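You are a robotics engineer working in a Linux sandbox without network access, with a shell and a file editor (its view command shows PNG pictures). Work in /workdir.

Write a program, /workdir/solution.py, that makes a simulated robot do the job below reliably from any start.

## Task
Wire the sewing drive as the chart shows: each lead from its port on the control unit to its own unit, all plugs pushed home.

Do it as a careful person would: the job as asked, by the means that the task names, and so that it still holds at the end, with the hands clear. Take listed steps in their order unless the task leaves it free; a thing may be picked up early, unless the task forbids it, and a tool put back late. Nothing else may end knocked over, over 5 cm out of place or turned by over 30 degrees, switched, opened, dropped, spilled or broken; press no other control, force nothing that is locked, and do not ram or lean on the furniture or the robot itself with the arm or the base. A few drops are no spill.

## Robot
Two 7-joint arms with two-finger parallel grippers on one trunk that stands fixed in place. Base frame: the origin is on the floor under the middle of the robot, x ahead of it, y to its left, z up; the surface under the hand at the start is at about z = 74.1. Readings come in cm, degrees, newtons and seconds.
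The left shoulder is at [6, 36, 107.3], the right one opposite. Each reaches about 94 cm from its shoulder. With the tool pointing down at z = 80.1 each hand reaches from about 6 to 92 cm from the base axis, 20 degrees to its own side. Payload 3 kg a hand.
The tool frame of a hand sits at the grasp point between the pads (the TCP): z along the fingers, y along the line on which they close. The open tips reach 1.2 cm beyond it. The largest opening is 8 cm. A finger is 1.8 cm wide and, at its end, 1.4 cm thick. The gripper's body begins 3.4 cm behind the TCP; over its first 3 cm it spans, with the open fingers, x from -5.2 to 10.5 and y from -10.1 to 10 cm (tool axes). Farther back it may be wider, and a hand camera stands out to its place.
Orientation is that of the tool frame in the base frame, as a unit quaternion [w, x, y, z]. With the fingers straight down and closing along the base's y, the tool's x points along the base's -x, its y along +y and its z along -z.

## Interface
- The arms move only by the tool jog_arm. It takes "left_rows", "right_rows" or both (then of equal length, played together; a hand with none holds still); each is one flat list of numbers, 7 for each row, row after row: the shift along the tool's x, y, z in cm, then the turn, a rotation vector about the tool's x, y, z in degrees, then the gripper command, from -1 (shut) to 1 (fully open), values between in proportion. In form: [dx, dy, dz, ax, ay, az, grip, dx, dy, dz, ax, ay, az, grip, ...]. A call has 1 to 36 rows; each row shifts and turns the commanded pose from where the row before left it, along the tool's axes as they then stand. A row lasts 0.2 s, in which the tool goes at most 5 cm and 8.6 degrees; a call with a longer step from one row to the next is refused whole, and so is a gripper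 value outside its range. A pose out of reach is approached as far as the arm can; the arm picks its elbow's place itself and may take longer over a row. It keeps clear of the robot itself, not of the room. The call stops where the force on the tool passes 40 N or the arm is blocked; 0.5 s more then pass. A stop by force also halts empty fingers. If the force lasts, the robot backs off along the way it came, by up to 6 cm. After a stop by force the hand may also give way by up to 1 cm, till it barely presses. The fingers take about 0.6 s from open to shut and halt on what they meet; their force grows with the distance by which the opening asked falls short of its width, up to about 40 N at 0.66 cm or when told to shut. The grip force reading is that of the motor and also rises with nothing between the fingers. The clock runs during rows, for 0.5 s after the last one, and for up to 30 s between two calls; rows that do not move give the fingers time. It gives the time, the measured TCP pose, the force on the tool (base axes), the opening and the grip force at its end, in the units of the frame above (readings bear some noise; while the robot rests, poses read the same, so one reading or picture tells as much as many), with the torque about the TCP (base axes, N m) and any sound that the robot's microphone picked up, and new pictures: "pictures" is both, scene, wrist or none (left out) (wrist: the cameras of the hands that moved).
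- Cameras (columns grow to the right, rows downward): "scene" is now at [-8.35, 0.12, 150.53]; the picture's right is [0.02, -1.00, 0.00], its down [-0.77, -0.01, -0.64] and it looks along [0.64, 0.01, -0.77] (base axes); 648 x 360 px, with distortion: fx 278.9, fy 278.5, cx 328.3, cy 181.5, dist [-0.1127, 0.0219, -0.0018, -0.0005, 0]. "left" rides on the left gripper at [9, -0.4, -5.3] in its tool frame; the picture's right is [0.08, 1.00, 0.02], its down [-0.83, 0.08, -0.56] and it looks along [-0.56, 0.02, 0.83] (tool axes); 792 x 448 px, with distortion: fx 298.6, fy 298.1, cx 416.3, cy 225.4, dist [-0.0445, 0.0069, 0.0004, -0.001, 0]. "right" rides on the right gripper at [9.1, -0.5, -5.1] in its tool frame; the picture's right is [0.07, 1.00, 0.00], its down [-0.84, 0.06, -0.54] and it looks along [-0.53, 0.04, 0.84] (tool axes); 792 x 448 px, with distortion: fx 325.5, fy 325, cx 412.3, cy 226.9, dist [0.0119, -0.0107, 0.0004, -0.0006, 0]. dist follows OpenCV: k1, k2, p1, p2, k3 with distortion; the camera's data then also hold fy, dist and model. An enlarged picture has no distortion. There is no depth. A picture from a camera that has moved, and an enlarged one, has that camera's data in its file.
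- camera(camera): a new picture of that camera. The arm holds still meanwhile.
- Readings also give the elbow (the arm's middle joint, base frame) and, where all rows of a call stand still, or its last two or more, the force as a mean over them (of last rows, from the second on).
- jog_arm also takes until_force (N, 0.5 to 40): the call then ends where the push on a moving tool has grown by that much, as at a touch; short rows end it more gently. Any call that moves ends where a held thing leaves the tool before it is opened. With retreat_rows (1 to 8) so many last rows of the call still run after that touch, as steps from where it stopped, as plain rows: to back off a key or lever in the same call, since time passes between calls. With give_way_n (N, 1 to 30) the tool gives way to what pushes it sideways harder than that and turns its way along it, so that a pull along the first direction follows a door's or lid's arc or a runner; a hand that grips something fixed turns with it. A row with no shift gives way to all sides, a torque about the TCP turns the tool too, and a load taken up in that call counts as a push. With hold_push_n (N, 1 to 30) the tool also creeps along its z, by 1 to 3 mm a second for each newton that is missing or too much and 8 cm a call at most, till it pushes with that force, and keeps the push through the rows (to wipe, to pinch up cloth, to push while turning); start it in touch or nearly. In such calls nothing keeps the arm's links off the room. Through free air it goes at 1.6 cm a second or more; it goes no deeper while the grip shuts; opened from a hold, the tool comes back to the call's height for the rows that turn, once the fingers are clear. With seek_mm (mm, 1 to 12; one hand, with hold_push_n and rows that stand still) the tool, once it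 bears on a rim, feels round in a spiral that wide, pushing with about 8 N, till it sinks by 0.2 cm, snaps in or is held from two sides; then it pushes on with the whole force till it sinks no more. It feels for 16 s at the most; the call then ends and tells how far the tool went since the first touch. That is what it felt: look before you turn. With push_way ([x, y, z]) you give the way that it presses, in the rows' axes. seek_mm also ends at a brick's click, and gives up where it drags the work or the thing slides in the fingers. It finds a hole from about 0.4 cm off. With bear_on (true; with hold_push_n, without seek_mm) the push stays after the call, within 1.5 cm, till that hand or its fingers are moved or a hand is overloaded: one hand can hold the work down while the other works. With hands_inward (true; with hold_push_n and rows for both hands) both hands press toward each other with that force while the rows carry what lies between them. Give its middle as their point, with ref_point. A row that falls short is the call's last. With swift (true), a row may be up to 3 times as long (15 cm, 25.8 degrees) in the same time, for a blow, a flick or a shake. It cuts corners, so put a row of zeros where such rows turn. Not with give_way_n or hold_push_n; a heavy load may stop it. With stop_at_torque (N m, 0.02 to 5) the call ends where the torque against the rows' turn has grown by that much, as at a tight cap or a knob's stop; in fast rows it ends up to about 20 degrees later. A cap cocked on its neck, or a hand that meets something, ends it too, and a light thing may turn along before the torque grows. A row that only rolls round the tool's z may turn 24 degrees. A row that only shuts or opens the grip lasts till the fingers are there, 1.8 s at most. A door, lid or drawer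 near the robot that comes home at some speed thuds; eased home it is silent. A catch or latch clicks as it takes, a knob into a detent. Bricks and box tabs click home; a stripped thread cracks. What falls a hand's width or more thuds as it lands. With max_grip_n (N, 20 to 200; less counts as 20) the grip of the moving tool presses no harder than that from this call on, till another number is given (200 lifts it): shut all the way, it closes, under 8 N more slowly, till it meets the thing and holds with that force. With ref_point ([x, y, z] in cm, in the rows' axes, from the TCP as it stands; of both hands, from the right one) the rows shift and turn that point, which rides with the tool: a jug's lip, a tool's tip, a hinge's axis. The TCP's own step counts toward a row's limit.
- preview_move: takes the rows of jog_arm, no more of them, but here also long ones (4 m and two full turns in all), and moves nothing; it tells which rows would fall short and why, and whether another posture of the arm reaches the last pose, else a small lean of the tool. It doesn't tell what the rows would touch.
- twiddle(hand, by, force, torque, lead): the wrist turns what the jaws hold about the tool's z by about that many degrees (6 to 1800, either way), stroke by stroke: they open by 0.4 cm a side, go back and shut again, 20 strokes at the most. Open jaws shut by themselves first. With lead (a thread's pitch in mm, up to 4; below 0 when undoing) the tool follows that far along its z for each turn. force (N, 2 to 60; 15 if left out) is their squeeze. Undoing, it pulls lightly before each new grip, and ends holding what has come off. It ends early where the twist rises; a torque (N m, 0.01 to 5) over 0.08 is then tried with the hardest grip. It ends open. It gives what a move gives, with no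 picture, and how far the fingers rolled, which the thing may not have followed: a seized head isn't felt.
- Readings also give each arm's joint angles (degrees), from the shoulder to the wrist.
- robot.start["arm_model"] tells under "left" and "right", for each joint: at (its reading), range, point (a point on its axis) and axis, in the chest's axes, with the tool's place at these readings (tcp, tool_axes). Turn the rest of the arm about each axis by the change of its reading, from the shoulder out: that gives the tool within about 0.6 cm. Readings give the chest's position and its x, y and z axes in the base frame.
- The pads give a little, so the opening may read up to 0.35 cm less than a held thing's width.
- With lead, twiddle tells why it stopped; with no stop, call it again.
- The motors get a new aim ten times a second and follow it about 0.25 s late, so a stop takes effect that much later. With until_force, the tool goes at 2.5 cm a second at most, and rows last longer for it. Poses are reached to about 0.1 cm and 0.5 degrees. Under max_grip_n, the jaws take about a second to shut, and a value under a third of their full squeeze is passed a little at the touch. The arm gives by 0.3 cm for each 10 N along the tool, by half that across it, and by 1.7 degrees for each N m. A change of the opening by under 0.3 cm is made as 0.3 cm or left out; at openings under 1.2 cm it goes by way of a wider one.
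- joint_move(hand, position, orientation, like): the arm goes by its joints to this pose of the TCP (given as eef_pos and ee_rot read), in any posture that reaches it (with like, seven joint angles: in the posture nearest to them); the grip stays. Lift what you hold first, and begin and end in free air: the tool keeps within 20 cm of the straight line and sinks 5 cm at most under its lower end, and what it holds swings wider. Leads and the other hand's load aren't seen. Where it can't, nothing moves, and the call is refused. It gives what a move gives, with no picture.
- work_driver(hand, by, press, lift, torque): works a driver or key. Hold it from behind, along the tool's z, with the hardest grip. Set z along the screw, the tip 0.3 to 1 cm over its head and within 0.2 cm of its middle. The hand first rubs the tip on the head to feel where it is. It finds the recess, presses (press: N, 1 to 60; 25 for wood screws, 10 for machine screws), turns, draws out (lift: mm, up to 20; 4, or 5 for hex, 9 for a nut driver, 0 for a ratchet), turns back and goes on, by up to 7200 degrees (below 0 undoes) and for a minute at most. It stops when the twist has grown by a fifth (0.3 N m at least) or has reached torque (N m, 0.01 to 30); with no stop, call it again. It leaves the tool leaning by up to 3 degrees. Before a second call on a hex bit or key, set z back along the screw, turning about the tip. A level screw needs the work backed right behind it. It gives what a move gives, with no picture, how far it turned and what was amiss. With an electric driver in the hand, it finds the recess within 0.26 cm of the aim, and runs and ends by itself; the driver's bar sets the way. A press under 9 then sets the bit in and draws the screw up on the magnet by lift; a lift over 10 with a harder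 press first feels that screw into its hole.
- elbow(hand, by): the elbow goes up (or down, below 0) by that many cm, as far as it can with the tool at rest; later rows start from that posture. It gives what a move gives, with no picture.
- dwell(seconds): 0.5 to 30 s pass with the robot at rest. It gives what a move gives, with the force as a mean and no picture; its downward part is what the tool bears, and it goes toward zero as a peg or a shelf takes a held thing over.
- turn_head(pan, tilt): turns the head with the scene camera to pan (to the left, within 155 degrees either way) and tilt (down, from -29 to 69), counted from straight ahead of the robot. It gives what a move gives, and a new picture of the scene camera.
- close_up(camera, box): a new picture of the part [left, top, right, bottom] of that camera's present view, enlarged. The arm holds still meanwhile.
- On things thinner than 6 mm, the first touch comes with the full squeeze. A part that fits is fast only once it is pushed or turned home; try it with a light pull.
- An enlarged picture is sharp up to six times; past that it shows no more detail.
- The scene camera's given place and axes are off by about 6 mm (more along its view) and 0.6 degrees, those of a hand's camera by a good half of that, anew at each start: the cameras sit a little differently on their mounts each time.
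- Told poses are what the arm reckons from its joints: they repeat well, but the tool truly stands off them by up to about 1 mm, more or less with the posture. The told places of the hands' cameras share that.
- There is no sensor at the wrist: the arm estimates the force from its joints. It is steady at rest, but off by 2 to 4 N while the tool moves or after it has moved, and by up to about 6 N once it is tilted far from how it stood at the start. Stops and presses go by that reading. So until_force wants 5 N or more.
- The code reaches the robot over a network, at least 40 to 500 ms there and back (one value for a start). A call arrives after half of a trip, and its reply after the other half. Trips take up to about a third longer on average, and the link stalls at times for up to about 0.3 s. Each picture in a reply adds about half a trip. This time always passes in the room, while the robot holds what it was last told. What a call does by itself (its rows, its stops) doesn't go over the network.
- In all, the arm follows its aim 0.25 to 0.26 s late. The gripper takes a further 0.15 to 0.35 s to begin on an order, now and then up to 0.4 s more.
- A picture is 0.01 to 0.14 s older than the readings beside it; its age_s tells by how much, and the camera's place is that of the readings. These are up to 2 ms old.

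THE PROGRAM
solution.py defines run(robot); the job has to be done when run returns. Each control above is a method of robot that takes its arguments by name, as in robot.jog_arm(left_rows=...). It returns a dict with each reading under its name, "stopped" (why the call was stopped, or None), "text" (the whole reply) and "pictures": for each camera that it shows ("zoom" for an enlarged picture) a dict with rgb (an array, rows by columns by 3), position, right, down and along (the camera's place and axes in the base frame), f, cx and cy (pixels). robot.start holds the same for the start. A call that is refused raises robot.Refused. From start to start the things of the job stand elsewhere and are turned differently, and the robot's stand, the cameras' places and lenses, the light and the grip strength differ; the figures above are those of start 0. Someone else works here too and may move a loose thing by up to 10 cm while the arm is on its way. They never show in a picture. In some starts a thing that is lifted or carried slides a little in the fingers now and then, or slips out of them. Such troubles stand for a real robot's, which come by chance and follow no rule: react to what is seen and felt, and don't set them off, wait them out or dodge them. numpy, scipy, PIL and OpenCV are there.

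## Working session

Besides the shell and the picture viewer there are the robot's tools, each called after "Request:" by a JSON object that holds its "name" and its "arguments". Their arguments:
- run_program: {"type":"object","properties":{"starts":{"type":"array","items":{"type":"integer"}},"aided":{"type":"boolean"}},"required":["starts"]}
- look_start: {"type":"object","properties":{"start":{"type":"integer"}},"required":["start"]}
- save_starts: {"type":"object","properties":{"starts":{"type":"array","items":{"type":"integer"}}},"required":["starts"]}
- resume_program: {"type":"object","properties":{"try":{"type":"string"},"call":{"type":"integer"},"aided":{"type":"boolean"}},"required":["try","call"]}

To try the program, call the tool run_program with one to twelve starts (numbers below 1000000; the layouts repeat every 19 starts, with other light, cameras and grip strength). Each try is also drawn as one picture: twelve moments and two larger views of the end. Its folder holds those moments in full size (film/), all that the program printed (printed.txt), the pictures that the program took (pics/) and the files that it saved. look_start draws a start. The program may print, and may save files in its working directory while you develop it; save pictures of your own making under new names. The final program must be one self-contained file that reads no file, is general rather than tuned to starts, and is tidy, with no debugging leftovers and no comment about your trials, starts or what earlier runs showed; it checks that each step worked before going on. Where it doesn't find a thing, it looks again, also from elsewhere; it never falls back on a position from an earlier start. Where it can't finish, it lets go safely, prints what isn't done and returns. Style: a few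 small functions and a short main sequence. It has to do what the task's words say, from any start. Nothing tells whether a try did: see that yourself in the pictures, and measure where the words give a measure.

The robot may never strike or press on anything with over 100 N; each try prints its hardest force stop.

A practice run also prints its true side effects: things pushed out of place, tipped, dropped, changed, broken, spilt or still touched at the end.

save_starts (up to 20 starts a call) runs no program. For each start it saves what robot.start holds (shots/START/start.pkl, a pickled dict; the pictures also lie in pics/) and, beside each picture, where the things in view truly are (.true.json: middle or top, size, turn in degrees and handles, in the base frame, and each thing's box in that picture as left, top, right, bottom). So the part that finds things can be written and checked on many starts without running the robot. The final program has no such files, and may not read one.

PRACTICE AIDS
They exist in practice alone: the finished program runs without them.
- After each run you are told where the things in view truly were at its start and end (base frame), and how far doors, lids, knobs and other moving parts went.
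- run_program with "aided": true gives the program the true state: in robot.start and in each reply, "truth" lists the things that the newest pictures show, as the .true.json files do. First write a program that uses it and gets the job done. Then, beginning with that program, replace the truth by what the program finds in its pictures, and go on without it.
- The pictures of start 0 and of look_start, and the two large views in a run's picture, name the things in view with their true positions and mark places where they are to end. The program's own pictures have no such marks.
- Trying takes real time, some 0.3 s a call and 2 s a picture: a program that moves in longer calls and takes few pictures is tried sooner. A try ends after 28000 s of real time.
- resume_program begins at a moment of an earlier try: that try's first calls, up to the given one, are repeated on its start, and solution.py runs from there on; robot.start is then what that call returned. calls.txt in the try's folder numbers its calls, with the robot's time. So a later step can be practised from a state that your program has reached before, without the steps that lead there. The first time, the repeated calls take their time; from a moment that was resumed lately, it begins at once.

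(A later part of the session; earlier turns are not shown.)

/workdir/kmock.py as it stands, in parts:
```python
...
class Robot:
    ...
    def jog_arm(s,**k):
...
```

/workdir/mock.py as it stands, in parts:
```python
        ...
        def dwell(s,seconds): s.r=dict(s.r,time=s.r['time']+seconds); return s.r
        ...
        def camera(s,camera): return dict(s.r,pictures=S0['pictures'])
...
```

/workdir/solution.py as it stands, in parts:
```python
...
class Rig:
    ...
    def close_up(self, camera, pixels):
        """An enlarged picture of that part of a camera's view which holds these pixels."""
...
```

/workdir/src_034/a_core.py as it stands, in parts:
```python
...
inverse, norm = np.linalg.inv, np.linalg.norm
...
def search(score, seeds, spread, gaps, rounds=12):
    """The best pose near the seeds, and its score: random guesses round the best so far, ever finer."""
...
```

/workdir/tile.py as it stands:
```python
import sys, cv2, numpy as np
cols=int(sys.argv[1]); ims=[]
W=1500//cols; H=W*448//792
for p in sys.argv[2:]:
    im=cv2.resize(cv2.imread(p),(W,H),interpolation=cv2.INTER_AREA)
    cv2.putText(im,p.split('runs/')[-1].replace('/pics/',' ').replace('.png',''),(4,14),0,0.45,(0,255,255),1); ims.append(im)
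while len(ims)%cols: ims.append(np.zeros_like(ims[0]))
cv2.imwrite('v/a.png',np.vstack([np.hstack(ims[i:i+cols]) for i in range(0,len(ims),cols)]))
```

View /workdir/v/a.png

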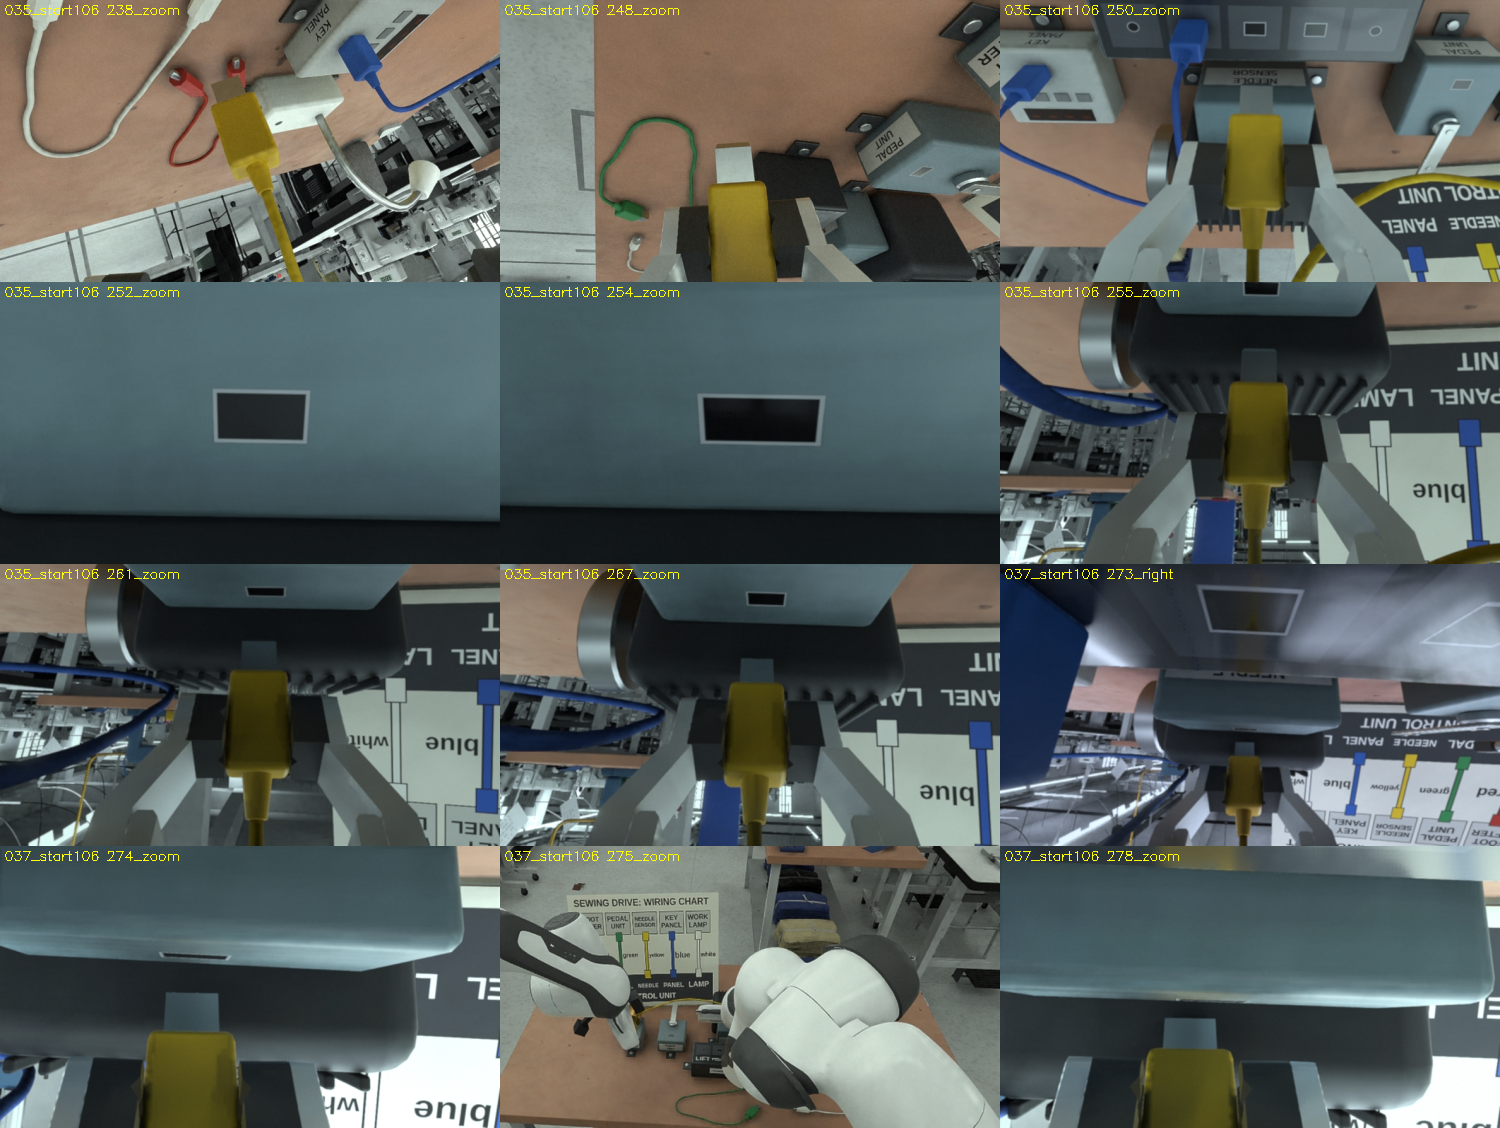

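```bash
cd /workdir; cat > seq.py <<'E'
import sys,re,glob
run=sys.argv[1]
calls=[l.split() for l in open(f'runs/{run}/calls.txt')]
s=''.join({'jog_arm':'j','joint_move':'M','close_up':'Z','camera':'C'}.get(c[3],'?') for c in calls)
pics=sorted(glob.glob(f'runs/{run}/pics/*_zoom.png'),key=lambda p:int(p.split('/')[-1].split('_')[0]))
zi={}; k=0
for i,ch in enumerate(s):
    if ch=='Z': zi[i]=k; k+=1
print(k,len(pics))
for m in re.finditer('ZZZZ',s):
    i=m.start()
    print(i+1, calls[i][1], pics[zi[i]].split('/')[-1] if zi[i]<len(pics) else '-', s[i+4:i+14])
E
python seq.py 035_start111
```

```text
404 404
47 108.7 060_zoom.png MjjjjZjjjj
81 175.9 102_zoom.png jMMMMMMjjj
103 217.2 128_zoom.png MjjjjZjZMM
179 375.7 213_zoom.png MjjjjZjjjj
213 442.0 250_zoom.png MjjjjjjjjM
242 494.2 281_zoom.png MjjjjjjjjM
271 546.8 312_zoom.png Mjjjjjjjjj
332 684.8 377_zoom.png jMMMMMMMMM
357 733.1 404_zoom.png MjjjjjjjjM
391 796.8 439_zoom.png jMMMMMjjjj
412 837.0 461_zoom.png MjjjjjjjjM
441 889.6 491_zoom.png jMMMMMMMMM
467 941.1 518_zoom.png jMMMMMjjjj
488 982.1 540_zoom.png MMjjjjjjjj
577 1178.0 632_zoom.png MjjjjZjjjj
612 1247.6 669_zoom.png jMMMMMMjjj
634 1290.3 691_zoom.png MjjjjZjZMZ
711 1453.0 770_zoom.png MjjjjZjjjj
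743 1522.3 804_zoom.png MjjjjZjZMM
823 1690.4 886_zoom.png MjjjjZjjjj
858 1759.5 922_zoom.png MjjjjZjZMM
963 1960.8 1029_zoom.png jMMMMMMMMM
988 2007.8 1055_zoom.png jMMMMMMMjj
1011 2052.7 1078_zoom.png jMMMMMMMjj
1034 2096.9 1101_zoom.png MjjjjjjjjM
1068 2160.8 1136_zoom.png jMMMMMMjjj
1090 2201.8 1158_zoom.png jMMMMMMMjj
1113 2246.2 1182_zoom.png MjjjjjjjjM
1143 2301.1 1212_zoom.png jMMMMMMMMM
1169 2353.0 1239_zoom.png Mjjjjjjjjj
1227 2479.1 1298_zoom.png jMMMMMMjjj
1249 2520.1 1320_zoom.png MjjjjZjjjj
1282 2587.3 1353_zoom.png jMMMMMMMjj
1305 2630.9 1377_zoom.png MMjjjjjjjj
1336 2686.7 1408_zoom.png jMMMMMjjjj
1357 2728.4 1429_zoom.png MjjjjjjjjM
1387 2783.7 1460_zoom.png jMMMMMMjjj
1409 2826.2 1482_zoom.png Mjjjjjjjjj
1471 2956.9 1545_zoom.png jMMMMMMMMM
1498 3009.2 1572_zoom.png jMMMMMMMjj
1521 3054.8 1596_zoom.png MjjjjZjjjj
1553 3124.7 1629_zoom.png jMMMjjjjjj
1574 3166.6 1650_zoom.png MjjjjZjjjj
1609 3243.4 1686_zoom.png jMMMMMjjjj
1630 3283.9 1707_zoom.png MjjjjZjZMM
```

```bash
cd /workdir; cmp solution.py final_034.py; P=runs/035_start111/pics; python tile.py 4 $(for n in 213 250 281 312 404 461 540 632 691 1029 1101 1182 1239 1320 1377 1429 1482 1596 1650 1707; do echo $P/${n}_zoom.png; done)
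```

```text
(no output)
```

View /workdir/v/a.png

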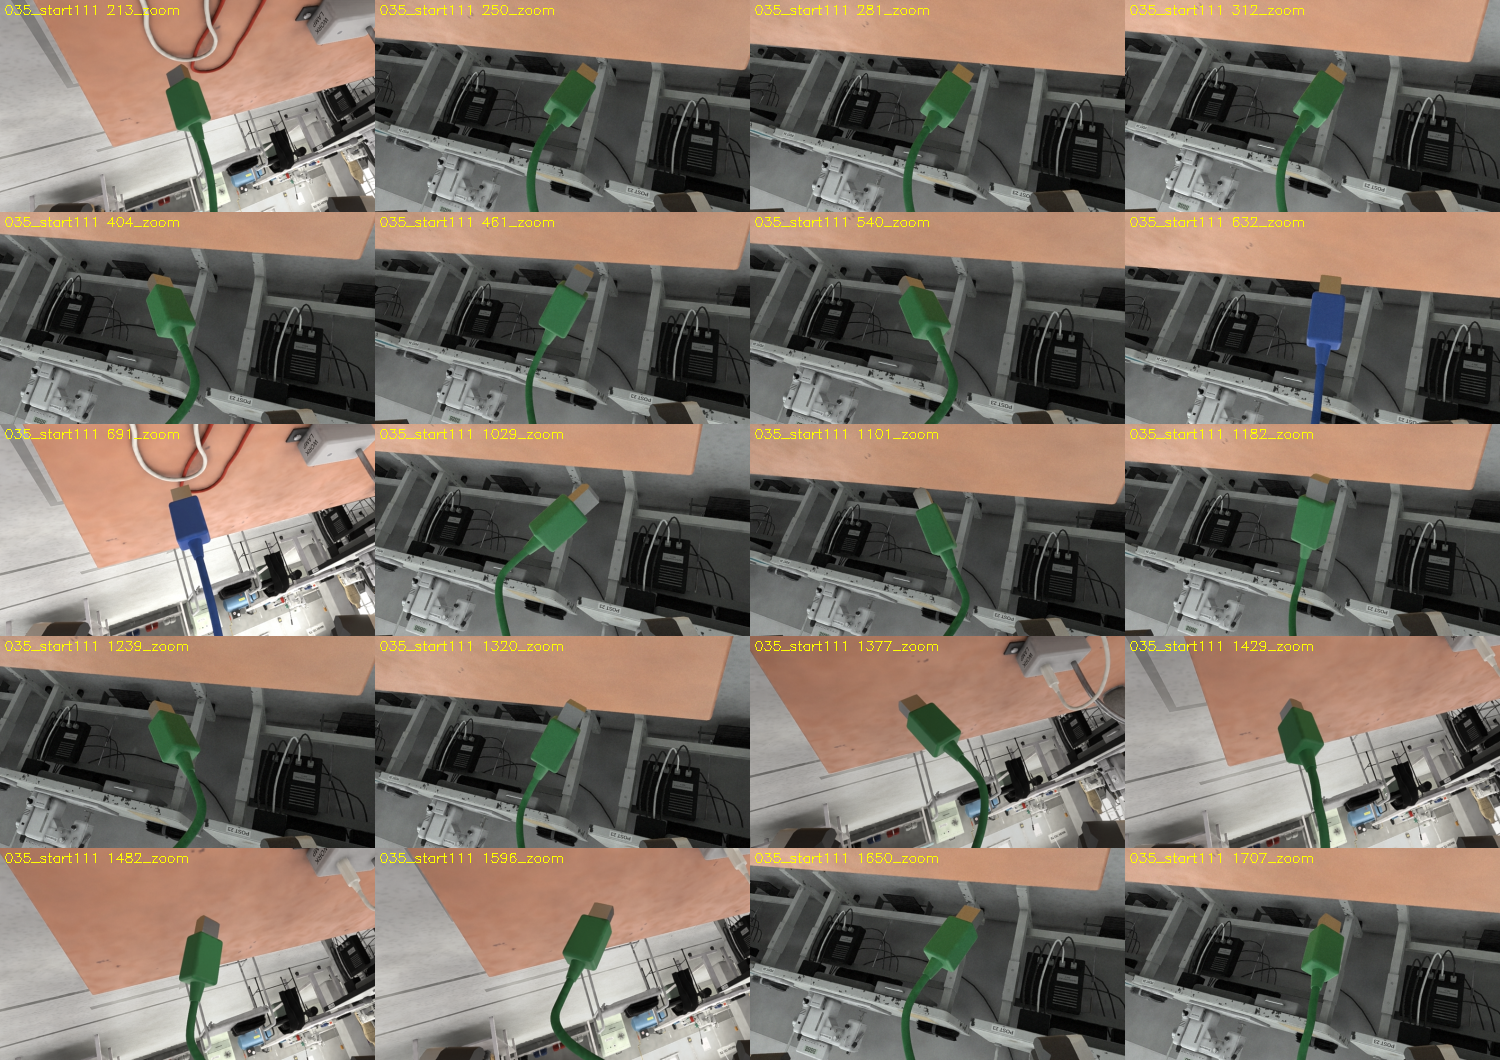

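```bash
cd /workdir && cat > probe2.py <<'E'
import numpy as np
def show(tag, r):
    if 'time' in r: print(tag, r['time'], r['left_eef_pos'], r['left_ee_rot'], r['left_grip_width'], r['right_eef_pos'], r['stopped'])
    for t in r.get('truth') or []:
        if t['name'] == 'green plug' and t['centre'][2] < 100: print('    ', tag, {k: t[k] for k in ('centre', 'yaw', 'tilt')})
def run(robot):
    show('start', robot.start)
    show('cam', robot.camera(camera='left'))
    robot.camera(camera='right')
    robot.camera(camera='scene')
    show('shut', robot.jog_arm(left_rows=[0.0] * 6 + [-1]))
    show('cam', robot.camera(camera='left'))
E
cp probe2.py solution.py
```

```text
(no output)
```

Request:
{"name": "resume_program", "arguments": {"try": "035_start111", "call": 218, "aided": true}}

```text
start 111: the program ran to its end; ended at 452 s after 5 calls; force stops 0; side effects: drive green lead b is still touched; drive green lead is still touched; picture: runs/038_start111/film.png
truly, at the start (base frame, cm): red lead middle [51.6, -40.1, 74.3]; red plug middle [47.8, -28.3, 74.6], turned 27.0 degrees; red plug middle [52.3, -29.0, 74.6], turned 16.0 degrees; green lead middle [41.2, 3.3, 74.3]; green plug middle [42.5, -5.4, 74.6], turned 18.0 degrees; green plug middle [45.4, -7.2, 74.6], turned 4.0 degrees; yellow lead middle [35.1, 26.1, 74.3]; yellow plug middle [35.2, 15.8, 74.6], turned 20.0 degrees; yellow plug middle [39.4, 13.6, 74.6], turned 17.0 degrees; blue lead middle [51.0, 21.0, 74.3]; blue plug middle [44.2, 14.4, 74.6], turned 2.0 degrees; blue plug middle [49.9, 6.6, 74.6], turned -12.0 degrees; white lead middle [47.2, -35.7, 74.5]; white plug middle [40.4, -27.0, 74.6], turned 22.0 degrees; white plug middle [45.2, -23.0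, 74.6], turned 14.0 degrees
truly, at the end (base frame, cm): red lead middle [51.6, -40.1, 74.3]; red plug middle [47.8, -28.3, 74.6], turned 26.0 degrees; red plug middle [52.3, -29.0, 74.6], turned 16.0 degrees; green lead middle [37.6, 38.7, 104.2]; green plug middle [39.5, 37.3, 83.8], turned -22.0 degrees; green plug middle [40.7, 43.2, 117.8], turned 164.0 degrees; yellow lead middle [61.2, -5.6, 80.8]; yellow plug middle [63.8, -7.8, 80.8], turned -84.0 degrees; yellow plug middle [53.9, -8.8, 79.9], turned -84.0 degrees; blue lead middle [51.0, 21.0, 74.3]; blue plug middle [44.2, 14.4, 74.6], turned 2.0 degrees; blue plug middle [49.9, 6.6, 74.6], turned -12.0 degrees; white lead middle [46.0, -36.6, 74.4]; white plug middle [40.2, -26.8, 74.6], turned 17.0 degrees; white plug middle [45.4, -24.1, 74.6], turned 10.0 degrees
start 449.3 [40.53, 42.78, 118.61] [0.0, 0.8, 0.6, 0.0] 1.68 [38.02, 37.4, 84.4] None
     start {'centre': [39.2, 37.4, 83.8], 'yaw': -21.0, 'tilt': 27}
     cam {'centre': [39.4, 37.3, 83.8], 'yaw': -21.0, 'tilt': 26}
shut 451.4 [40.54, 42.78, 118.61] [0.0, 0.8, 0.6, 0.0] 1.68 [38.01, 37.41, 84.41] None
     shut {'centre': [39.5, 37.3, 83.8], 'yaw': -22.0, 'tilt': 26}
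     cam {'centre': [39.5, 37.3, 83.8], 'yaw': -22.0, 'tilt': 26}
```

```bash
cd /workdir && cp final_034.py solution.py && D=$(ls -d runs/0*_start111 | tail -1) && echo $D && python tile.py 2 $(ls $D/pics/*.png | tail -4)
```

```text
runs/038_start111
```

View /workdir/v/a.png

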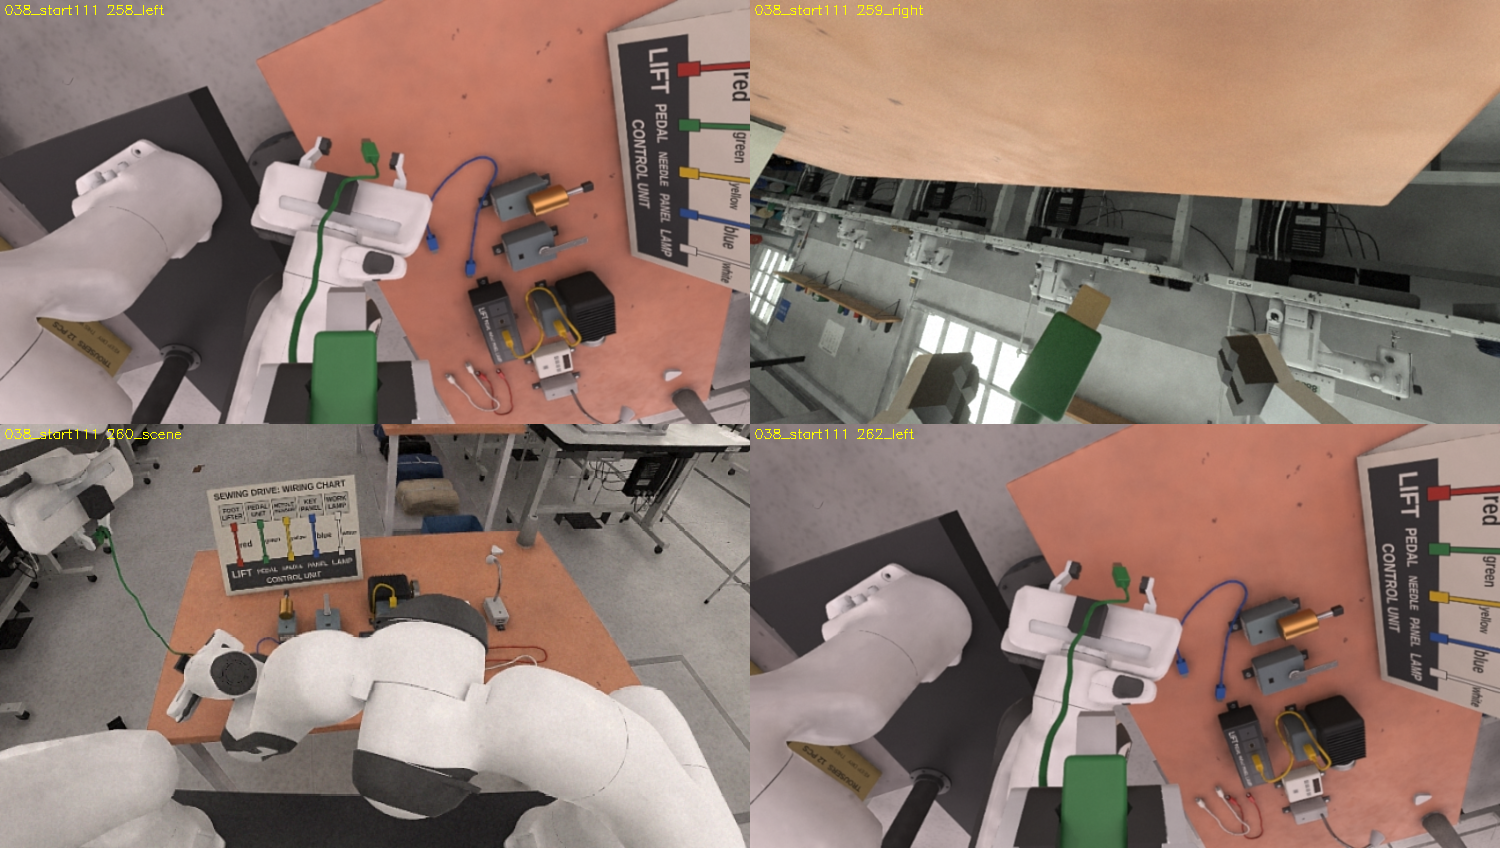

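```bash
cd /workdir && cat > probe2.py <<'E'
import numpy as np
from scipy.spatial.transform import Rotation
def run(robot):
    r0 = robot.start
    R = Rotation.from_quat(np.roll(r0['right_ee_rot'], -1)).as_matrix()
    print(R.round(2).tolist())
    def show(tag, r):
        for t in r.get('truth') or []:
            if t['name'] == 'green plug' and t['centre'][2] < 100: print('    ', tag, ((np.array(t['centre']) - r0['right_eef_pos']) @ R).round(2), t['yaw'], t['tilt'])
    for w in (6, 4.5, 3.5, 2.8, 2.2, 0):
        r = robot.jog_arm(right_rows=[0.0] * 6 + [w / 4 - 1])
        show(r['right_grip_width'], robot.close_up(camera='right', box=[230, 250, 580, 448]))
        robot.close_up(camera='left', box=[260, 120, 500, 256])
E
cp probe2.py solution.py
```

```text
(no output)
```

Request:
{"name": "resume_program", "arguments": {"try": "035_start111", "call": 218, "aided": true}}

```text
start 111: the program ran to its end; ended at 462 s after 18 calls; force stops 0; side effects: drive green lead a is still touched; drive green lead b is still touched; drive green lead is still touched; picture: runs/039_start111/film.png
truly, at the start (base frame, cm): red lead middle [51.6, -40.1, 74.3]; red plug middle [47.8, -28.3, 74.6], turned 27.0 degrees; red plug middle [52.3, -29.0, 74.6], turned 16.0 degrees; green lead middle [41.2, 3.3, 74.3]; green plug middle [42.5, -5.4, 74.6], turned 18.0 degrees; green plug middle [45.4, -7.2, 74.6], turned 4.0 degrees; yellow lead middle [35.1, 26.1, 74.3]; yellow plug middle [35.2, 15.8, 74.6], turned 20.0 degrees; yellow plug middle [39.4, 13.6, 74.6], turned 17.0 degrees; blue lead middle [51.0, 21.0, 74.3]; blue plug middle [44.2, 14.4, 74.6], turned 2.0 degrees; blue plug middle [49.9, 6.6, 74.6], turned -12.0 degrees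; white lead middle [47.2, -35.7, 74.5]; white plug middle [40.4, -27.0, 74.6], turned 22.0 degrees; white plug middle [45.2, -23.0, 74.6], turned 14.0 degrees
truly, at the end (base frame, cm): red lead middle [51.6, -40.1, 74.3]; red plug middle [47.8, -28.3, 74.6], turned 26.0 degrees; red plug middle [52.3, -29.0, 74.6], turned 16.0 degrees; green lead middle [36.7, 39.4, 103.8]; green plug middle [38.4, 37.5, 83.1], turned -22.0 degrees; green plug middle [40.7, 43.2, 117.8], turned 164.0 degrees; yellow lead middle [61.2, -5.6, 80.8]; yellow plug middle [63.8, -7.8, 80.8], turned -84.0 degrees; yellow plug middle [53.9, -8.8, 79.9], turned -84.0 degrees; blue lead middle [51.0, 21.0, 74.3]; blue plug middle [44.2, 14.4, 74.6], turned 2.0 degrees; blue plug middle [49.9, 6.6, 74.6], turned -12.0 degrees; white lead middle [46.0, -36.6, 74.4]; white plug middle [40.2, -26.8, 74.6], turned 17.0 degrees; white plug middle [45.4, -24.1, 74.6], turned 10.0 degrees
[[-0.12, -0.89, 0.44], [-0.69, 0.39, 0.61], [-0.71, -0.24, -0.66]]
     5.96 [ 0.33 -1.21  0.99] -22.0 26
     4.48 [ 0.33 -0.64  0.79] -19.0 29
     3.48 [ 0.26 -0.03  0.64] -17.0 32
     2.8 [0.48 0.19 0.92] -28.0 24
     2.2 [0.61 0.15 1.1 ] -28.0 18
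     1.64 [0.81 0.01 1.09] -22.0 23
```

```bash
cd /workdir && cp final_034.py solution.py && D=$(ls -d runs/0*_start111 | tail -1) && echo $D && python tile.py 4 $(ls $D/pics/*.png | tail -12)
```

```text
runs/039_start111
```

View /workdir/v/a.png

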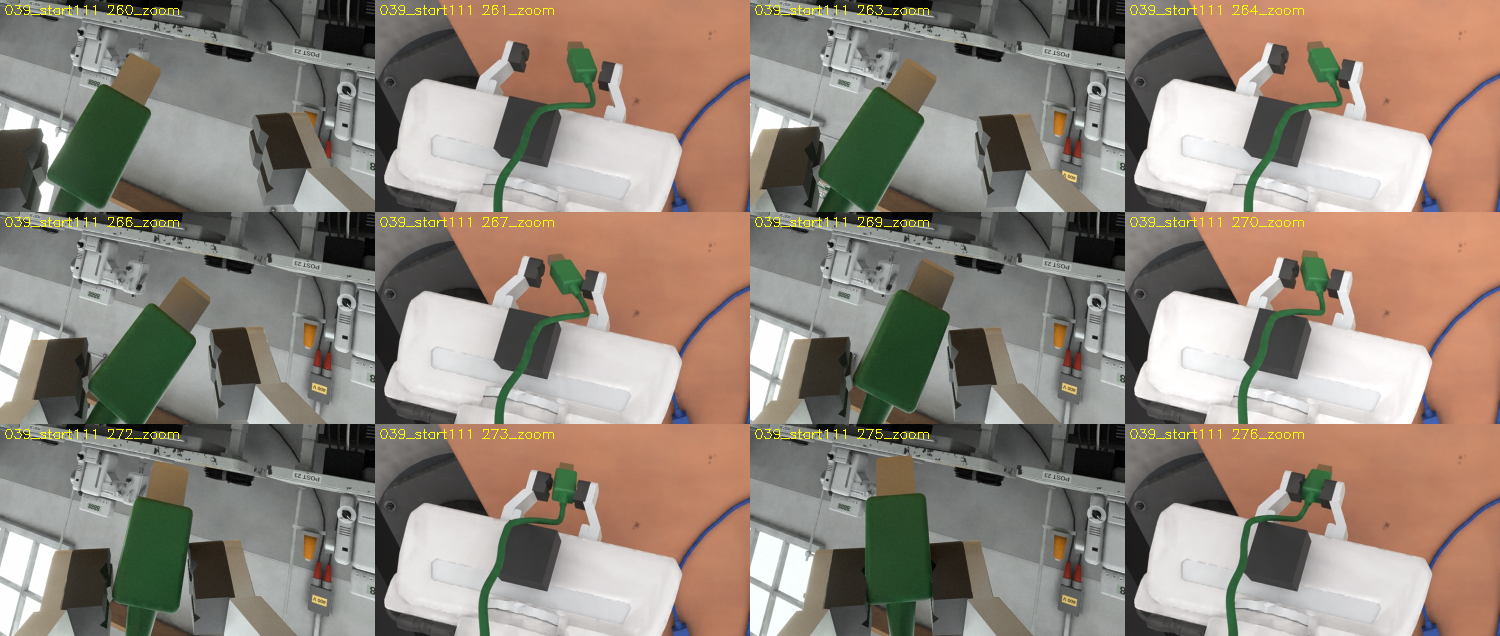

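```bash
cd /workdir; cat > probe2.py <<'E'
import numpy as np
from scipy.spatial.transform import Rotation
def run(robot):
    r0 = robot.start
    R = Rotation.from_quat(np.roll(r0['right_ee_rot'], -1)).as_matrix()
    def show(tag):
        for t in robot.close_up(camera='right', box=[230, 250, 580, 448]).get('truth') or []:
            if t['name'] == 'green plug' and t['centre'][2] < 100: print(tag, ((np.array(t['centre']) - r0['right_eef_pos']) @ R).round(2), t['yaw'], t['tilt'])
    slow = (5, 4, 3.4, 2.9, 2.4, 2.0, 1.6, 0)
    for ws in ((0,), slow, (0,), slow, (0,), slow):
        t = robot.dwell(seconds=0.5)['time']
        r = robot.jog_arm(right_rows=sum(([0.0] * 6 + [w / 4 - 1] for w in ws), []))
        show(f"{len(ws)} rows {r['time'] - t:.1f}s width {r['right_grip_width']}")
        robot.jog_arm(right_rows=[0.0] * 6 + [1]); robot.dwell(seconds=6); show('   open')
E
cp probe2.py solution.py
```

```text
(no output)
```

Request:
{"name": "resume_program", "arguments": {"try": "035_start111", "call": 218, "aided": true}}

```text
start 111: the program ran to its end; ended at 529 s after 36 calls; force stops 0; side effects: drive green lead b is still touched; picture: runs/040_start111/film.png
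truly, at the start (base frame, cm): red lead middle [51.6, -40.1, 74.3]; red plug middle [47.8, -28.3, 74.6], turned 27.0 degrees; red plug middle [52.3, -29.0, 74.6], turned 16.0 degrees; green lead middle [41.2, 3.3, 74.3]; green plug middle [42.5, -5.4, 74.6], turned 18.0 degrees; green plug middle [45.4, -7.2, 74.6], turned 4.0 degrees; yellow lead middle [35.1, 26.1, 74.3]; yellow plug middle [35.2, 15.8, 74.6], turned 20.0 degrees; yellow plug middle [39.4, 13.6, 74.6], turned 17.0 degrees; blue lead middle [51.0, 21.0, 74.3]; blue plug middle [44.2, 14.4, 74.6], turned 2.0 degrees; blue plug middle [49.9, 6.6, 74.6], turned -12.0 degrees; white lead middle [47.2, -35.7, 74.5]; white plug middle [40.4, -27.0, 74.6], turned 22.0 degrees; white plug middle [45.2, -23.0, 74.6], turned 14.0 degrees
truly, at the end (base frame, cm): red lead middle [51.6, -40.1, 74.3]; red plug middle [47.8, -28.3, 74.6], turned 26.0 degrees; red plug middle [52.3, -29.0, 74.6], turned 16.0 degrees; green lead middle [37.3, 39.2, 104.0]; green plug middle [38.6, 38.2, 83.5], turned -24.0 degrees; green plug middle [40.7, 43.2, 117.8], turned 164.0 degrees; yellow lead middle [61.2, -5.6, 80.8]; yellow plug middle [63.8, -7.8, 80.8], turned -84.0 degrees; yellow plug middle [53.9, -8.8, 79.9], turned -84.0 degrees; blue lead middle [51.0, 21.0, 74.3]; blue plug middle [44.2, 14.4, 74.6], turned 2.0 degrees; blue plug middle [49.9, 6.6, 74.6], turned -12.0 degrees; white lead middle [46.0, -36.6, 74.4]; white plug middle [40.2, -26.8, 74.6], turned 17.0 degrees; white plug middle [45.4, -24.1, 74.6], turned 10.0 degrees
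1 rows 1.8s width 1.6 [0.66 0.06 1.38] -23.0 22
   open [0.11 0.02 0.93] -25.0 26
8 rows 4.2s width 1.6 [0.43 0.   1.65] -23.0 27
   open [0.11 0.09 1.06] -24.0 26
1 rows 1.6s width 1.64 [0.51 0.05 1.55] -20.0 26
   open [0.11 0.09 1.06] -24.0 26
8 rows 3.4s width 1.6 [0.51 0.05 1.55] -22.0 27
   open [ 0.1 -0.   1.1] -24.0 26
1 rows 1.5s width 1.6 [ 0.57 -0.01  1.66] -23.0 27
   open [-0.03  0.17  1.18] -24.0 26
8 rows 3.4s width 1.92 [ 0.13 -0.02  1.98] -43.0 30
   open [0.02 0.01 1.34] -24.0 26
```

```bash
cd /workdir && cp final_034.py solution.py
```

```text
(no output)
```

```bash
cd /workdir; cat > t_grab.py <<'E'
import re,glob,sys,numpy as np
rows=[]
for f in sorted(sum((glob.glob(f'runs/{r}_start*/notes.txt') for r in sys.argv[1:]),[])):
    L=open(f).read().split('\n')
    for i,l in enumerate(L):
        m=re.search(r'before #(\d+) true \[(.*?)\] tilt (\d+)/(\d+) yaw (-?\d+) (-?\d+) (-?\d+) (-?\d+)',l)
        if not m: continue
        for n in L[i+1:i+8]:
            h=re.search(r'held ([\d.]+) ([\d.]+) \[(.*?)\] \[(.*?)\](?: #\d+ true \[(.*?)\])?',n)
            if h or 'SETBACK' in n: break
        v=lambda s: np.array(s.split(),float) if s else np.zeros(3)
        off=(v(h[3])+v(h[5])) if h else np.full(3,np.nan)
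        rows.append((f.split('/')[1][:3]+':'+f.split('start')[1].split('/')[0]+':'+m[1],v(m[2]),int(m[6]),int(m[7]),int(m[8]),off,float(h[2]) if h else 0, int(m[3])-int(m[4])))
print(len(rows),'grabs',sum(np.isnan(r[5][0]) for r in rows),'missed')
np.set_printoptions(precision=2,suppress=True)
for name,k,edges in (('tilt',3,(-90,-25,-15,-5,5,15,25,90)),('pitch',2,(-90,-30,-20,-10,0,10,90))):
    for a,b in zip(edges,edges[1:]):
        S=[r for r in rows if a<=r[k]<b]
        if not S: continue
        O=np.array([r[5] for r in S]); B=np.array([r[1] for r in S])
        print(name,a,b,'n',len(S),'miss',np.isnan(O[:,0]).sum(),'before',np.median(B,0),'held',np.nanmedian(O,0),'sd',np.nanstd(O,0))
for r in rows:
    if np.isnan(r[5][0]) or np.linalg.norm(r[5])>0.8: print(*r)
E
python -W ignore t_grab.py 031 032 033
```

```text
334 grabs 23 missed
tilt -90 -25 n 26 miss 18 before [ 0.02 -0.01  0.03] held [ 0.31 -0.01 -0.68] sd [0.38 0.05 0.34]
tilt -25 -15 n 8 miss 0 before [-0.01  0.04 -0.04] held [ 0.17 -0.01 -0.43] sd [0.14 0.05 0.25]
tilt -15 -5 n 22 miss 1 before [-0.04  0.04 -0.11] held [ 0.04  0.   -0.45] sd [0.18 0.04 0.34]
tilt -5 5 n 194 miss 2 before [-0.03  0.   -0.12] held [ 0.11 -0.01 -0.18] sd [0.16 0.05 0.22]
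tilt 5 15 n 71 miss 2 before [0. 0. 0.] held [ 0.1   0.   -0.05] sd [0.15 0.05 0.19]
tilt 15 25 n 9 miss 0 before [-0.05 -0.07 -0.01] held [ 0.12 -0.02  0.  ] sd [0.12 0.06 0.24]
tilt 25 90 n 4 miss 0 before [-0.08 -0.07 -0.03] held [-0.03 -0.05 -0.05] sd [0.12 0.03 0.21]
pitch -90 -30 n 23 miss 10 before [ 0.05 -0.04 -0.19] held [ 0.28  0.02 -0.43] sd [0.22 0.06 0.32]
pitch -30 -20 n 10 miss 0 before [-0.1  -0.1  -0.12] held [ 0.23  0.02 -0.22] sd [0.14 0.02 0.45]
pitch -20 -10 n 110 miss 3 before [-0.02  0.02 -0.11] held [ 0.11 -0.01 -0.19] sd [0.18 0.06 0.22]
pitch -10 0 n 161 miss 5 before [-0.02  0.   -0.05] held [ 0.08 -0.01 -0.12] sd [0.15 0.05 0.22]
pitch 0 10 n 26 miss 5 before [-0.01 -0.03  0.03] held [ 0.04 -0.03 -0.16] sd [0.17 0.04 0.3 ]
pitch 10 90 n 4 miss 0 before [-0.06  0.01  0.08] held [-0.01 -0.04 -0.14] sd [0.09 0.04 0.04]
031:36:18 [ 0.    0.13 -0.12] 1 -16 4 [ 0.02  0.   -0.93] 1.85 -1
031:44:251 [-0.24  0.88 -2.38] -55 -11 63 [nan nan nan] 0 12
031:52:250 [-0.92  0.04 -0.19] -62 -27 62 [ 0.64  0.02 -1.12] 1.26 29
031:54:75 [-0.22  1.22  0.37] -17 -20 23 [ 0.18 -0.05 -0.93] 1.63 0
032:58:144 [ 0.07  0.09 -0.28] -58 -33 66 [nan nan nan] 0 0
032:58:158 [ 0.12 -0.08 -0.17] -68 -27 76 [nan nan nan] 0 4
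032:58:172 [ 0.02  0.15 -0.08] -61 -37 69 [nan nan nan] 0 -1
032:58:195 [-0.01 -0.04 -0.26] -60 -34 68 [nan nan nan] 0 2
032:58:209 [ 0.07 -0.08 -0.22] -63 -35 71 [nan nan nan] 0 0
032:58:229 [ 0.05  0.1  -0.05] -62 -37 70 [nan nan nan] 0 0
032:58:337 [ 0.68 -1.3  -1.3 ] -67 11 75 [nan nan nan] 0 4
032:58:345 [ 0.75 -1.59 -1.34] -67 7 75 [nan nan nan] 0 4
032:58:359 [-0.01  0.1  -0.06] -62 -37 70 [nan nan nan] 0 -1
032:63:204 [ 0.1  -0.11 -1.  ] -25 -5 26 [ 0.15 -0.02 -1.22] 1.4 -14
032:63:242 [ 0.05  0.15 -0.88] -34 -13 35 [ 0.01  0.1  -1.09] 1.37 -18
032:63:291 [-1.28 -0.06 -2.94] -20 3 20 [nan nan nan] 0 -22
032:63:305 [-0.2   0.53 -0.32] -43 8 44 [ 0.59 -0.08 -0.7 ] 1.4 -1
032:63:329 [ 0.48 -0.22 -0.21] -40 -3 41 [ 0.45  0.02 -0.88] 1.37 1
032:67:112 [ 0.02  0.23 -0.19] -31 -28 39 [ 0.05 -0.08 -0.87] 1.84 1
032:69:152 [-0.45 -0.32 -0.9 ] -26 -2 34 [ 0.24  0.02 -1.17] 1.84 26
032:69:193 [-0.07 -0.37  0.28] -20 -30 28 [ 0.4  -0.01 -0.95] 1.85 -2
033:44:218 [ 1.61 -0.56  0.89] 5 -29 -5 [nan nan nan] 0 1
033:44:232 [ 1.76 -0.39  1.05] 5 -29 -4 [nan nan nan] 0 3
033:44:322 [-0.28 -1.58  1.57] -6 -41 14 [nan nan nan] 0 3
033:63:216 [2.41 0.23 0.77] 7 -31 -6 [nan nan nan] 0 0
033:63:236 [-1.69 -2.01  0.53] 5 -31 -4 [nan nan nan] 0 1
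033:63:250 [2.09 1.81 0.82] 5 -31 -5 [nan nan nan] 0 1
033:63:273 [1.3  1.03 0.22] -9 -31 9 [nan nan nan] 0 0
033:63:287 [-1.24 -1.06  0.25] -10 -34 11 [nan nan nan] 0 1
033:63:301 [1.33 0.63 0.08] -11 -34 11 [nan nan nan] 0 0
033:63:324 [-1.04 -0.83  0.02] -11 -30 11 [nan nan nan] 0 0
033:63:338 [-0.07 -1.89  0.28] -8 -34 8 [nan nan nan] 0 0
033:63:352 [0.91 0.16 0.04] -13 -33 14 [ 1.11  0.07 -0.91] 1.37 -1
033:74:84 [-0.17  0.18 -0.16] -9 2 16 [nan nan nan] 0 0
```

```bash
cd /workdir; grep -n "self.size\|self.nose\|self.seat" src/e_lead.py | head -5; cat > probe2.py <<'E'
import numpy as np
from scipy.spatial.transform import Rotation
def run(robot):
    r0 = robot.start
    h, o = ('left', 'right') if r0['left_grip_width'] > 6 else ('right', 'left')
    R = Rotation.from_quat(np.roll(r0[h + '_ee_rot'], -1)).as_matrix()
    print(h, 'tool y', R[:, 1].round(2), 'z', R[:, 2].round(2))
    def show(tag, r):
        robot.close_up(camera=o, box=[200, 80, 600, 306])
        for t in robot.close_up(camera=h, box=[180, 190, 636, 448]).get('truth') or []:
            if t['name'] == 'green plug' and t['centre'][2] < 100:
                x, y, z = (np.array(t['centre']) - r[h + '_eef_pos']) @ R - (0.105, 0, 0.62)
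                print(tag, r[h + '_grip_width'], np.round([-.88 * x + .47 * z, y, -.47 * x - .88 * z], 2), t['yaw'], t['tilt'])
    jog = lambda rows: robot.jog_arm(**{h + '_rows': rows})
    show('before', r0)
    show('deeper', jog([0.47 * 0.2, 0, 0.88 * 0.2, 0, 0, 0, 1] * 3))
    show('shut', jog([0.0] * 6 + [-1]))
E
cp probe2.py solution.py
```

```text
46:        self.size = scale * np.array((1.3, 1.3, 2.7) if self.is_round else (1.35, 1.75, 2.7))
55:        self.nose, self.seat = scale * length, at(z=1.35 * scale)
86:            hovering = poses[:, 2, 3] - drive.frame[2, 3] - norm(poses[:, 2, :2] * self.size[:2], axis=1) / 2
```

Request:
{"name": "resume_program", "arguments": {"try": "035_start111", "call": 218, "aided": true}}

```text
start 111: the program ran to its end; ended at 455 s after 8 calls; force stops 0; side effects: drive green lead a is still touched; drive green lead b is still touched; drive green lead is still touched; picture: runs/041_start111/film.png
truly, at the start (base frame, cm): red lead middle [51.6, -40.1, 74.3]; red plug middle [47.8, -28.3, 74.6], turned 27.0 degrees; red plug middle [52.3, -29.0, 74.6], turned 16.0 degrees; green lead middle [41.2, 3.3, 74.3]; green plug middle [42.5, -5.4, 74.6], turned 18.0 degrees; green plug middle [45.4, -7.2, 74.6], turned 4.0 degrees; yellow lead middle [35.1, 26.1, 74.3]; yellow plug middle [35.2, 15.8, 74.6], turned 20.0 degrees; yellow plug middle [39.4, 13.6, 74.6], turned 17.0 degrees; blue lead middle [51.0, 21.0, 74.3]; blue plug middle [44.2, 14.4, 74.6], turned 2.0 degrees; blue plug middle [49.9, 6.6, 74.6], turned -12.0 degrees; white lead middle [47.2, -35.7, 74.5]; white plug middle [40.4, -27.0, 74.6], turned 22.0 degrees; white plug middle [45.2, -23.0, 74.6], turned 14.0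 degrees
truly, at the end (base frame, cm): red lead middle [51.6, -40.1, 74.3]; red plug middle [47.8, -28.3, 74.6], turned 26.0 degrees; red plug middle [52.3, -29.0, 74.6], turned 16.0 degrees; green lead middle [38.0, 38.9, 104.1]; green plug middle [38.5, 37.8, 83.0], turned -25.0 degrees; green plug middle [40.7, 43.2, 117.8], turned 164.0 degrees; yellow lead middle [61.2, -5.6, 80.8]; yellow plug middle [63.8, -7.8, 80.8], turned -84.0 degrees; yellow plug middle [53.9, -8.8, 79.9], turned -84.0 degrees; blue lead middle [51.0, 21.0, 74.3]; blue plug middle [44.2, 14.4, 74.6], turned 2.0 degrees; blue plug middle [49.9, 6.6, 74.6], turned -12.0 degrees; white lead middle [46.0, -36.6, 74.4]; white plug middle [40.2, -26.8, 74.6], turned 17.0 degrees; white plug middle [45.4, -24.1, 74.6], turned 10.0 degrees
right tool y [-0.89  0.39 -0.24] z [ 0.44  0.61 -0.66]
before 7.96 [-0.05 -1.12 -0.4 ] -21.0 26
deeper 7.96 [ 0.01 -0.99  0.16] -22.0 26
shut 1.68 [-0.2   0.04 -0.32] -25.0 25
```

Request:
{"name": "resume_program", "arguments": {"try": "035_start111", "call": 362, "aided": true}}

```text
start 111: the program ran to its end; ended at 747 s after 8 calls; force stops 0; side effects: drive green lead a is still touched; drive green lead b is still touched; picture: runs/042_start111/film.png
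truly, at the start (base frame, cm): red lead middle [51.6, -40.1, 74.3]; red plug middle [47.8, -28.3, 74.6], turned 27.0 degrees; red plug middle [52.3, -29.0, 74.6], turned 16.0 degrees; green lead middle [41.2, 3.3, 74.3]; green plug middle [42.5, -5.4, 74.6], turned 18.0 degrees; green plug middle [45.4, -7.2, 74.6], turned 4.0 degrees; yellow lead middle [35.1, 26.1, 74.3]; yellow plug middle [35.2, 15.8, 74.6], turned 20.0 degrees; yellow plug middle [39.4, 13.6, 74.6], turned 17.0 degrees; blue lead middle [51.0, 21.0, 74.3]; blue plug middle [44.2, 14.4, 74.6], turned 2.0 degrees; blue plug middle [49.9, 6.6, 74.6], turned -12.0 degrees; white lead middle [47.2, -35.7, 74.5]; white plug middle [40.4, -27.0, 74.6], turned 22.0 degrees; white plug middle [45.2, -23.0, 74.6], turned 14.0 degrees
truly, at the end (base frame, cm): red lead middle [51.6, -40.1, 74.3]; red plug middle [47.8, -28.3, 74.6], turned 26.0 degrees; red plug middle [52.3, -29.0, 74.6], turned 16.0 degrees; green lead middle [38.9, 36.7, 106.1]; green plug middle [36.7, 31.0, 123.8], turned 175.0 degrees; green plug middle [39.5, 38.4, 86.0], turned -26.0 degrees; yellow lead middle [61.2, -5.6, 80.8]; yellow plug middle [63.8, -7.8, 80.8], turned -84.0 degrees; yellow plug middle [53.9, -8.8, 79.9], turned -84.0 degrees; blue lead middle [51.0, 21.0, 74.3]; blue plug middle [44.2, 14.4, 74.6], turned 2.0 degrees; blue plug middle [49.9, 6.6, 74.6], turned -12.0 degrees; white lead middle [46.0, -36.6, 74.4]; white plug middle [40.2, -26.8, 74.6], turned 17.0 degrees; white plug middle [45.4, -24.1, 74.6], turned 10.0 degrees
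right tool y [-0.74  0.37 -0.57] z [ 0.68  0.48 -0.56]
before 7.96 [ 0.23 -0.19 -0.47] -42.0 39
deeper 7.96 [ 0.42 -0.27 -0.04] -44.0 39
shut 1.68 [ 0.63  0.04 -0.01] -26.0 47
```

Request:
{"name": "resume_program", "arguments": {"try": "035_start111", "call": 417, "aided": true}}

```text
start 111: the program ran to its end; ended at 850 s after 8 calls; force stops 0; side effects: drive green lead a is still touched; drive green lead b is still touched; picture: runs/043_start111/film.png
truly, at the start (base frame, cm): red lead middle [51.6, -40.1, 74.3]; red plug middle [47.8, -28.3, 74.6], turned 27.0 degrees; red plug middle [52.3, -29.0, 74.6], turned 16.0 degrees; green lead middle [41.2, 3.3, 74.3]; green plug middle [42.5, -5.4, 74.6], turned 18.0 degrees; green plug middle [45.4, -7.2, 74.6], turned 4.0 degrees; yellow lead middle [35.1, 26.1, 74.3]; yellow plug middle [35.2, 15.8, 74.6], turned 20.0 degrees; yellow plug middle [39.4, 13.6, 74.6], turned 17.0 degrees; blue lead middle [51.0, 21.0, 74.3]; blue plug middle [44.2, 14.4, 74.6], turned 2.0 degrees; blue plug middle [49.9, 6.6, 74.6], turned -12.0 degrees; white lead middle [47.2, -35.7, 74.5]; white plug middle [40.4, -27.0, 74.6], turned 22.0 degrees; white plug middle [45.2, -23.0, 74.6], turned 14.0 degrees
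truly, at the end (base frame, cm): red lead middle [51.6, -40.1, 74.3]; red plug middle [47.8, -28.3, 74.6], turned 26.0 degrees; red plug middle [52.3, -29.0, 74.6], turned 16.0 degrees; green lead middle [37.9, 36.1, 106.2]; green plug middle [37.7, 42.2, 123.8], turned 23.0 degrees; green plug middle [38.4, 34.3, 85.9], turned -126.0 degrees; yellow lead middle [61.2, -5.6, 80.8]; yellow plug middle [63.8, -7.8, 80.8], turned -84.0 degrees; yellow plug middle [53.9, -8.8, 79.9], turned -84.0 degrees; blue lead middle [51.0, 21.0, 74.3]; blue plug middle [44.2, 14.4, 74.6], turned 2.0 degrees; blue plug middle [49.9, 6.6, 74.6], turned -12.0 degrees; white lead middle [46.0, -36.6, 74.4]; white plug middle [40.2, -26.8, 74.6], turned 17.0 degrees; white plug middle [45.4, -24.1, 74.6], turned 10.0 degrees
right tool y [-0.87  0.36 -0.32] z [ 0.45  0.37 -0.81]
before 8.0 [-0.05 -0.39 -0.49] 163.0 41
deeper 8.0 [-0.13 -0.45  0.06] 163.0 41
shut 1.32 [-1.09  0.1  -0.03] -126.0 44
```

```bash
cd /workdir && cp final_034.py solution.py; python tile.py 6 $(for D in $(ls -d runs/0*_start111 | tail -3); do ls -v $D/pics/*.png | tail -6; done)
```

```text
(no output)
```

View /workdir/v/a.png

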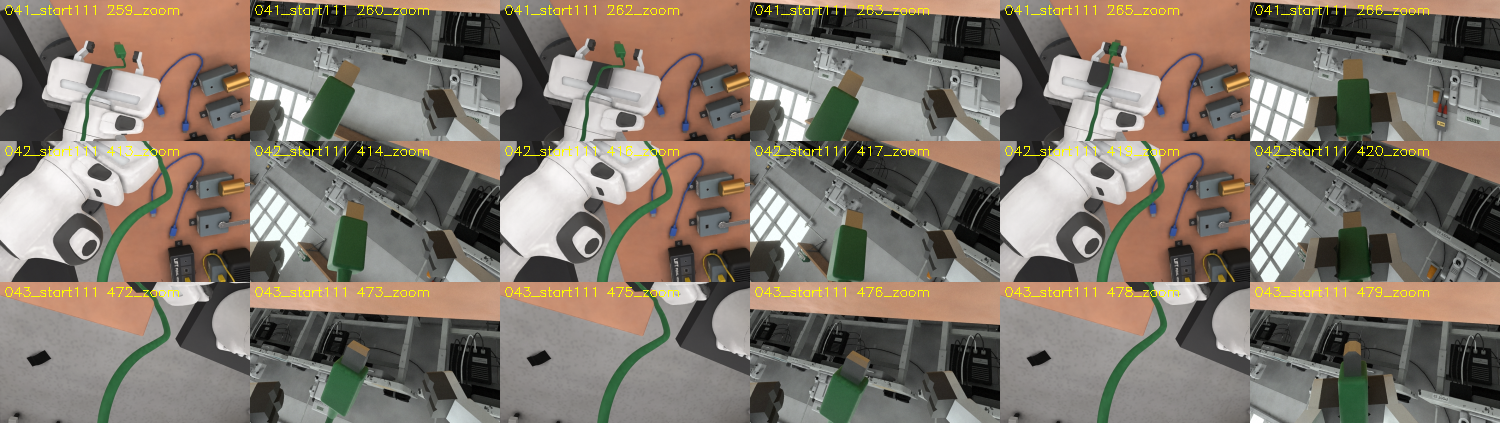

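```bash
cd /workdir && diff -rq src src_034; python - <<'E'
from ed import sub
import inspect, ed
print(inspect.getsource(ed.sub))
E
```

```text
def sub(f, a, b):
    s = open(f).read(); assert s.count(a) == 1, (f, a, s.count(a)); open(f, 'w').write(s.replace(a, b))
```

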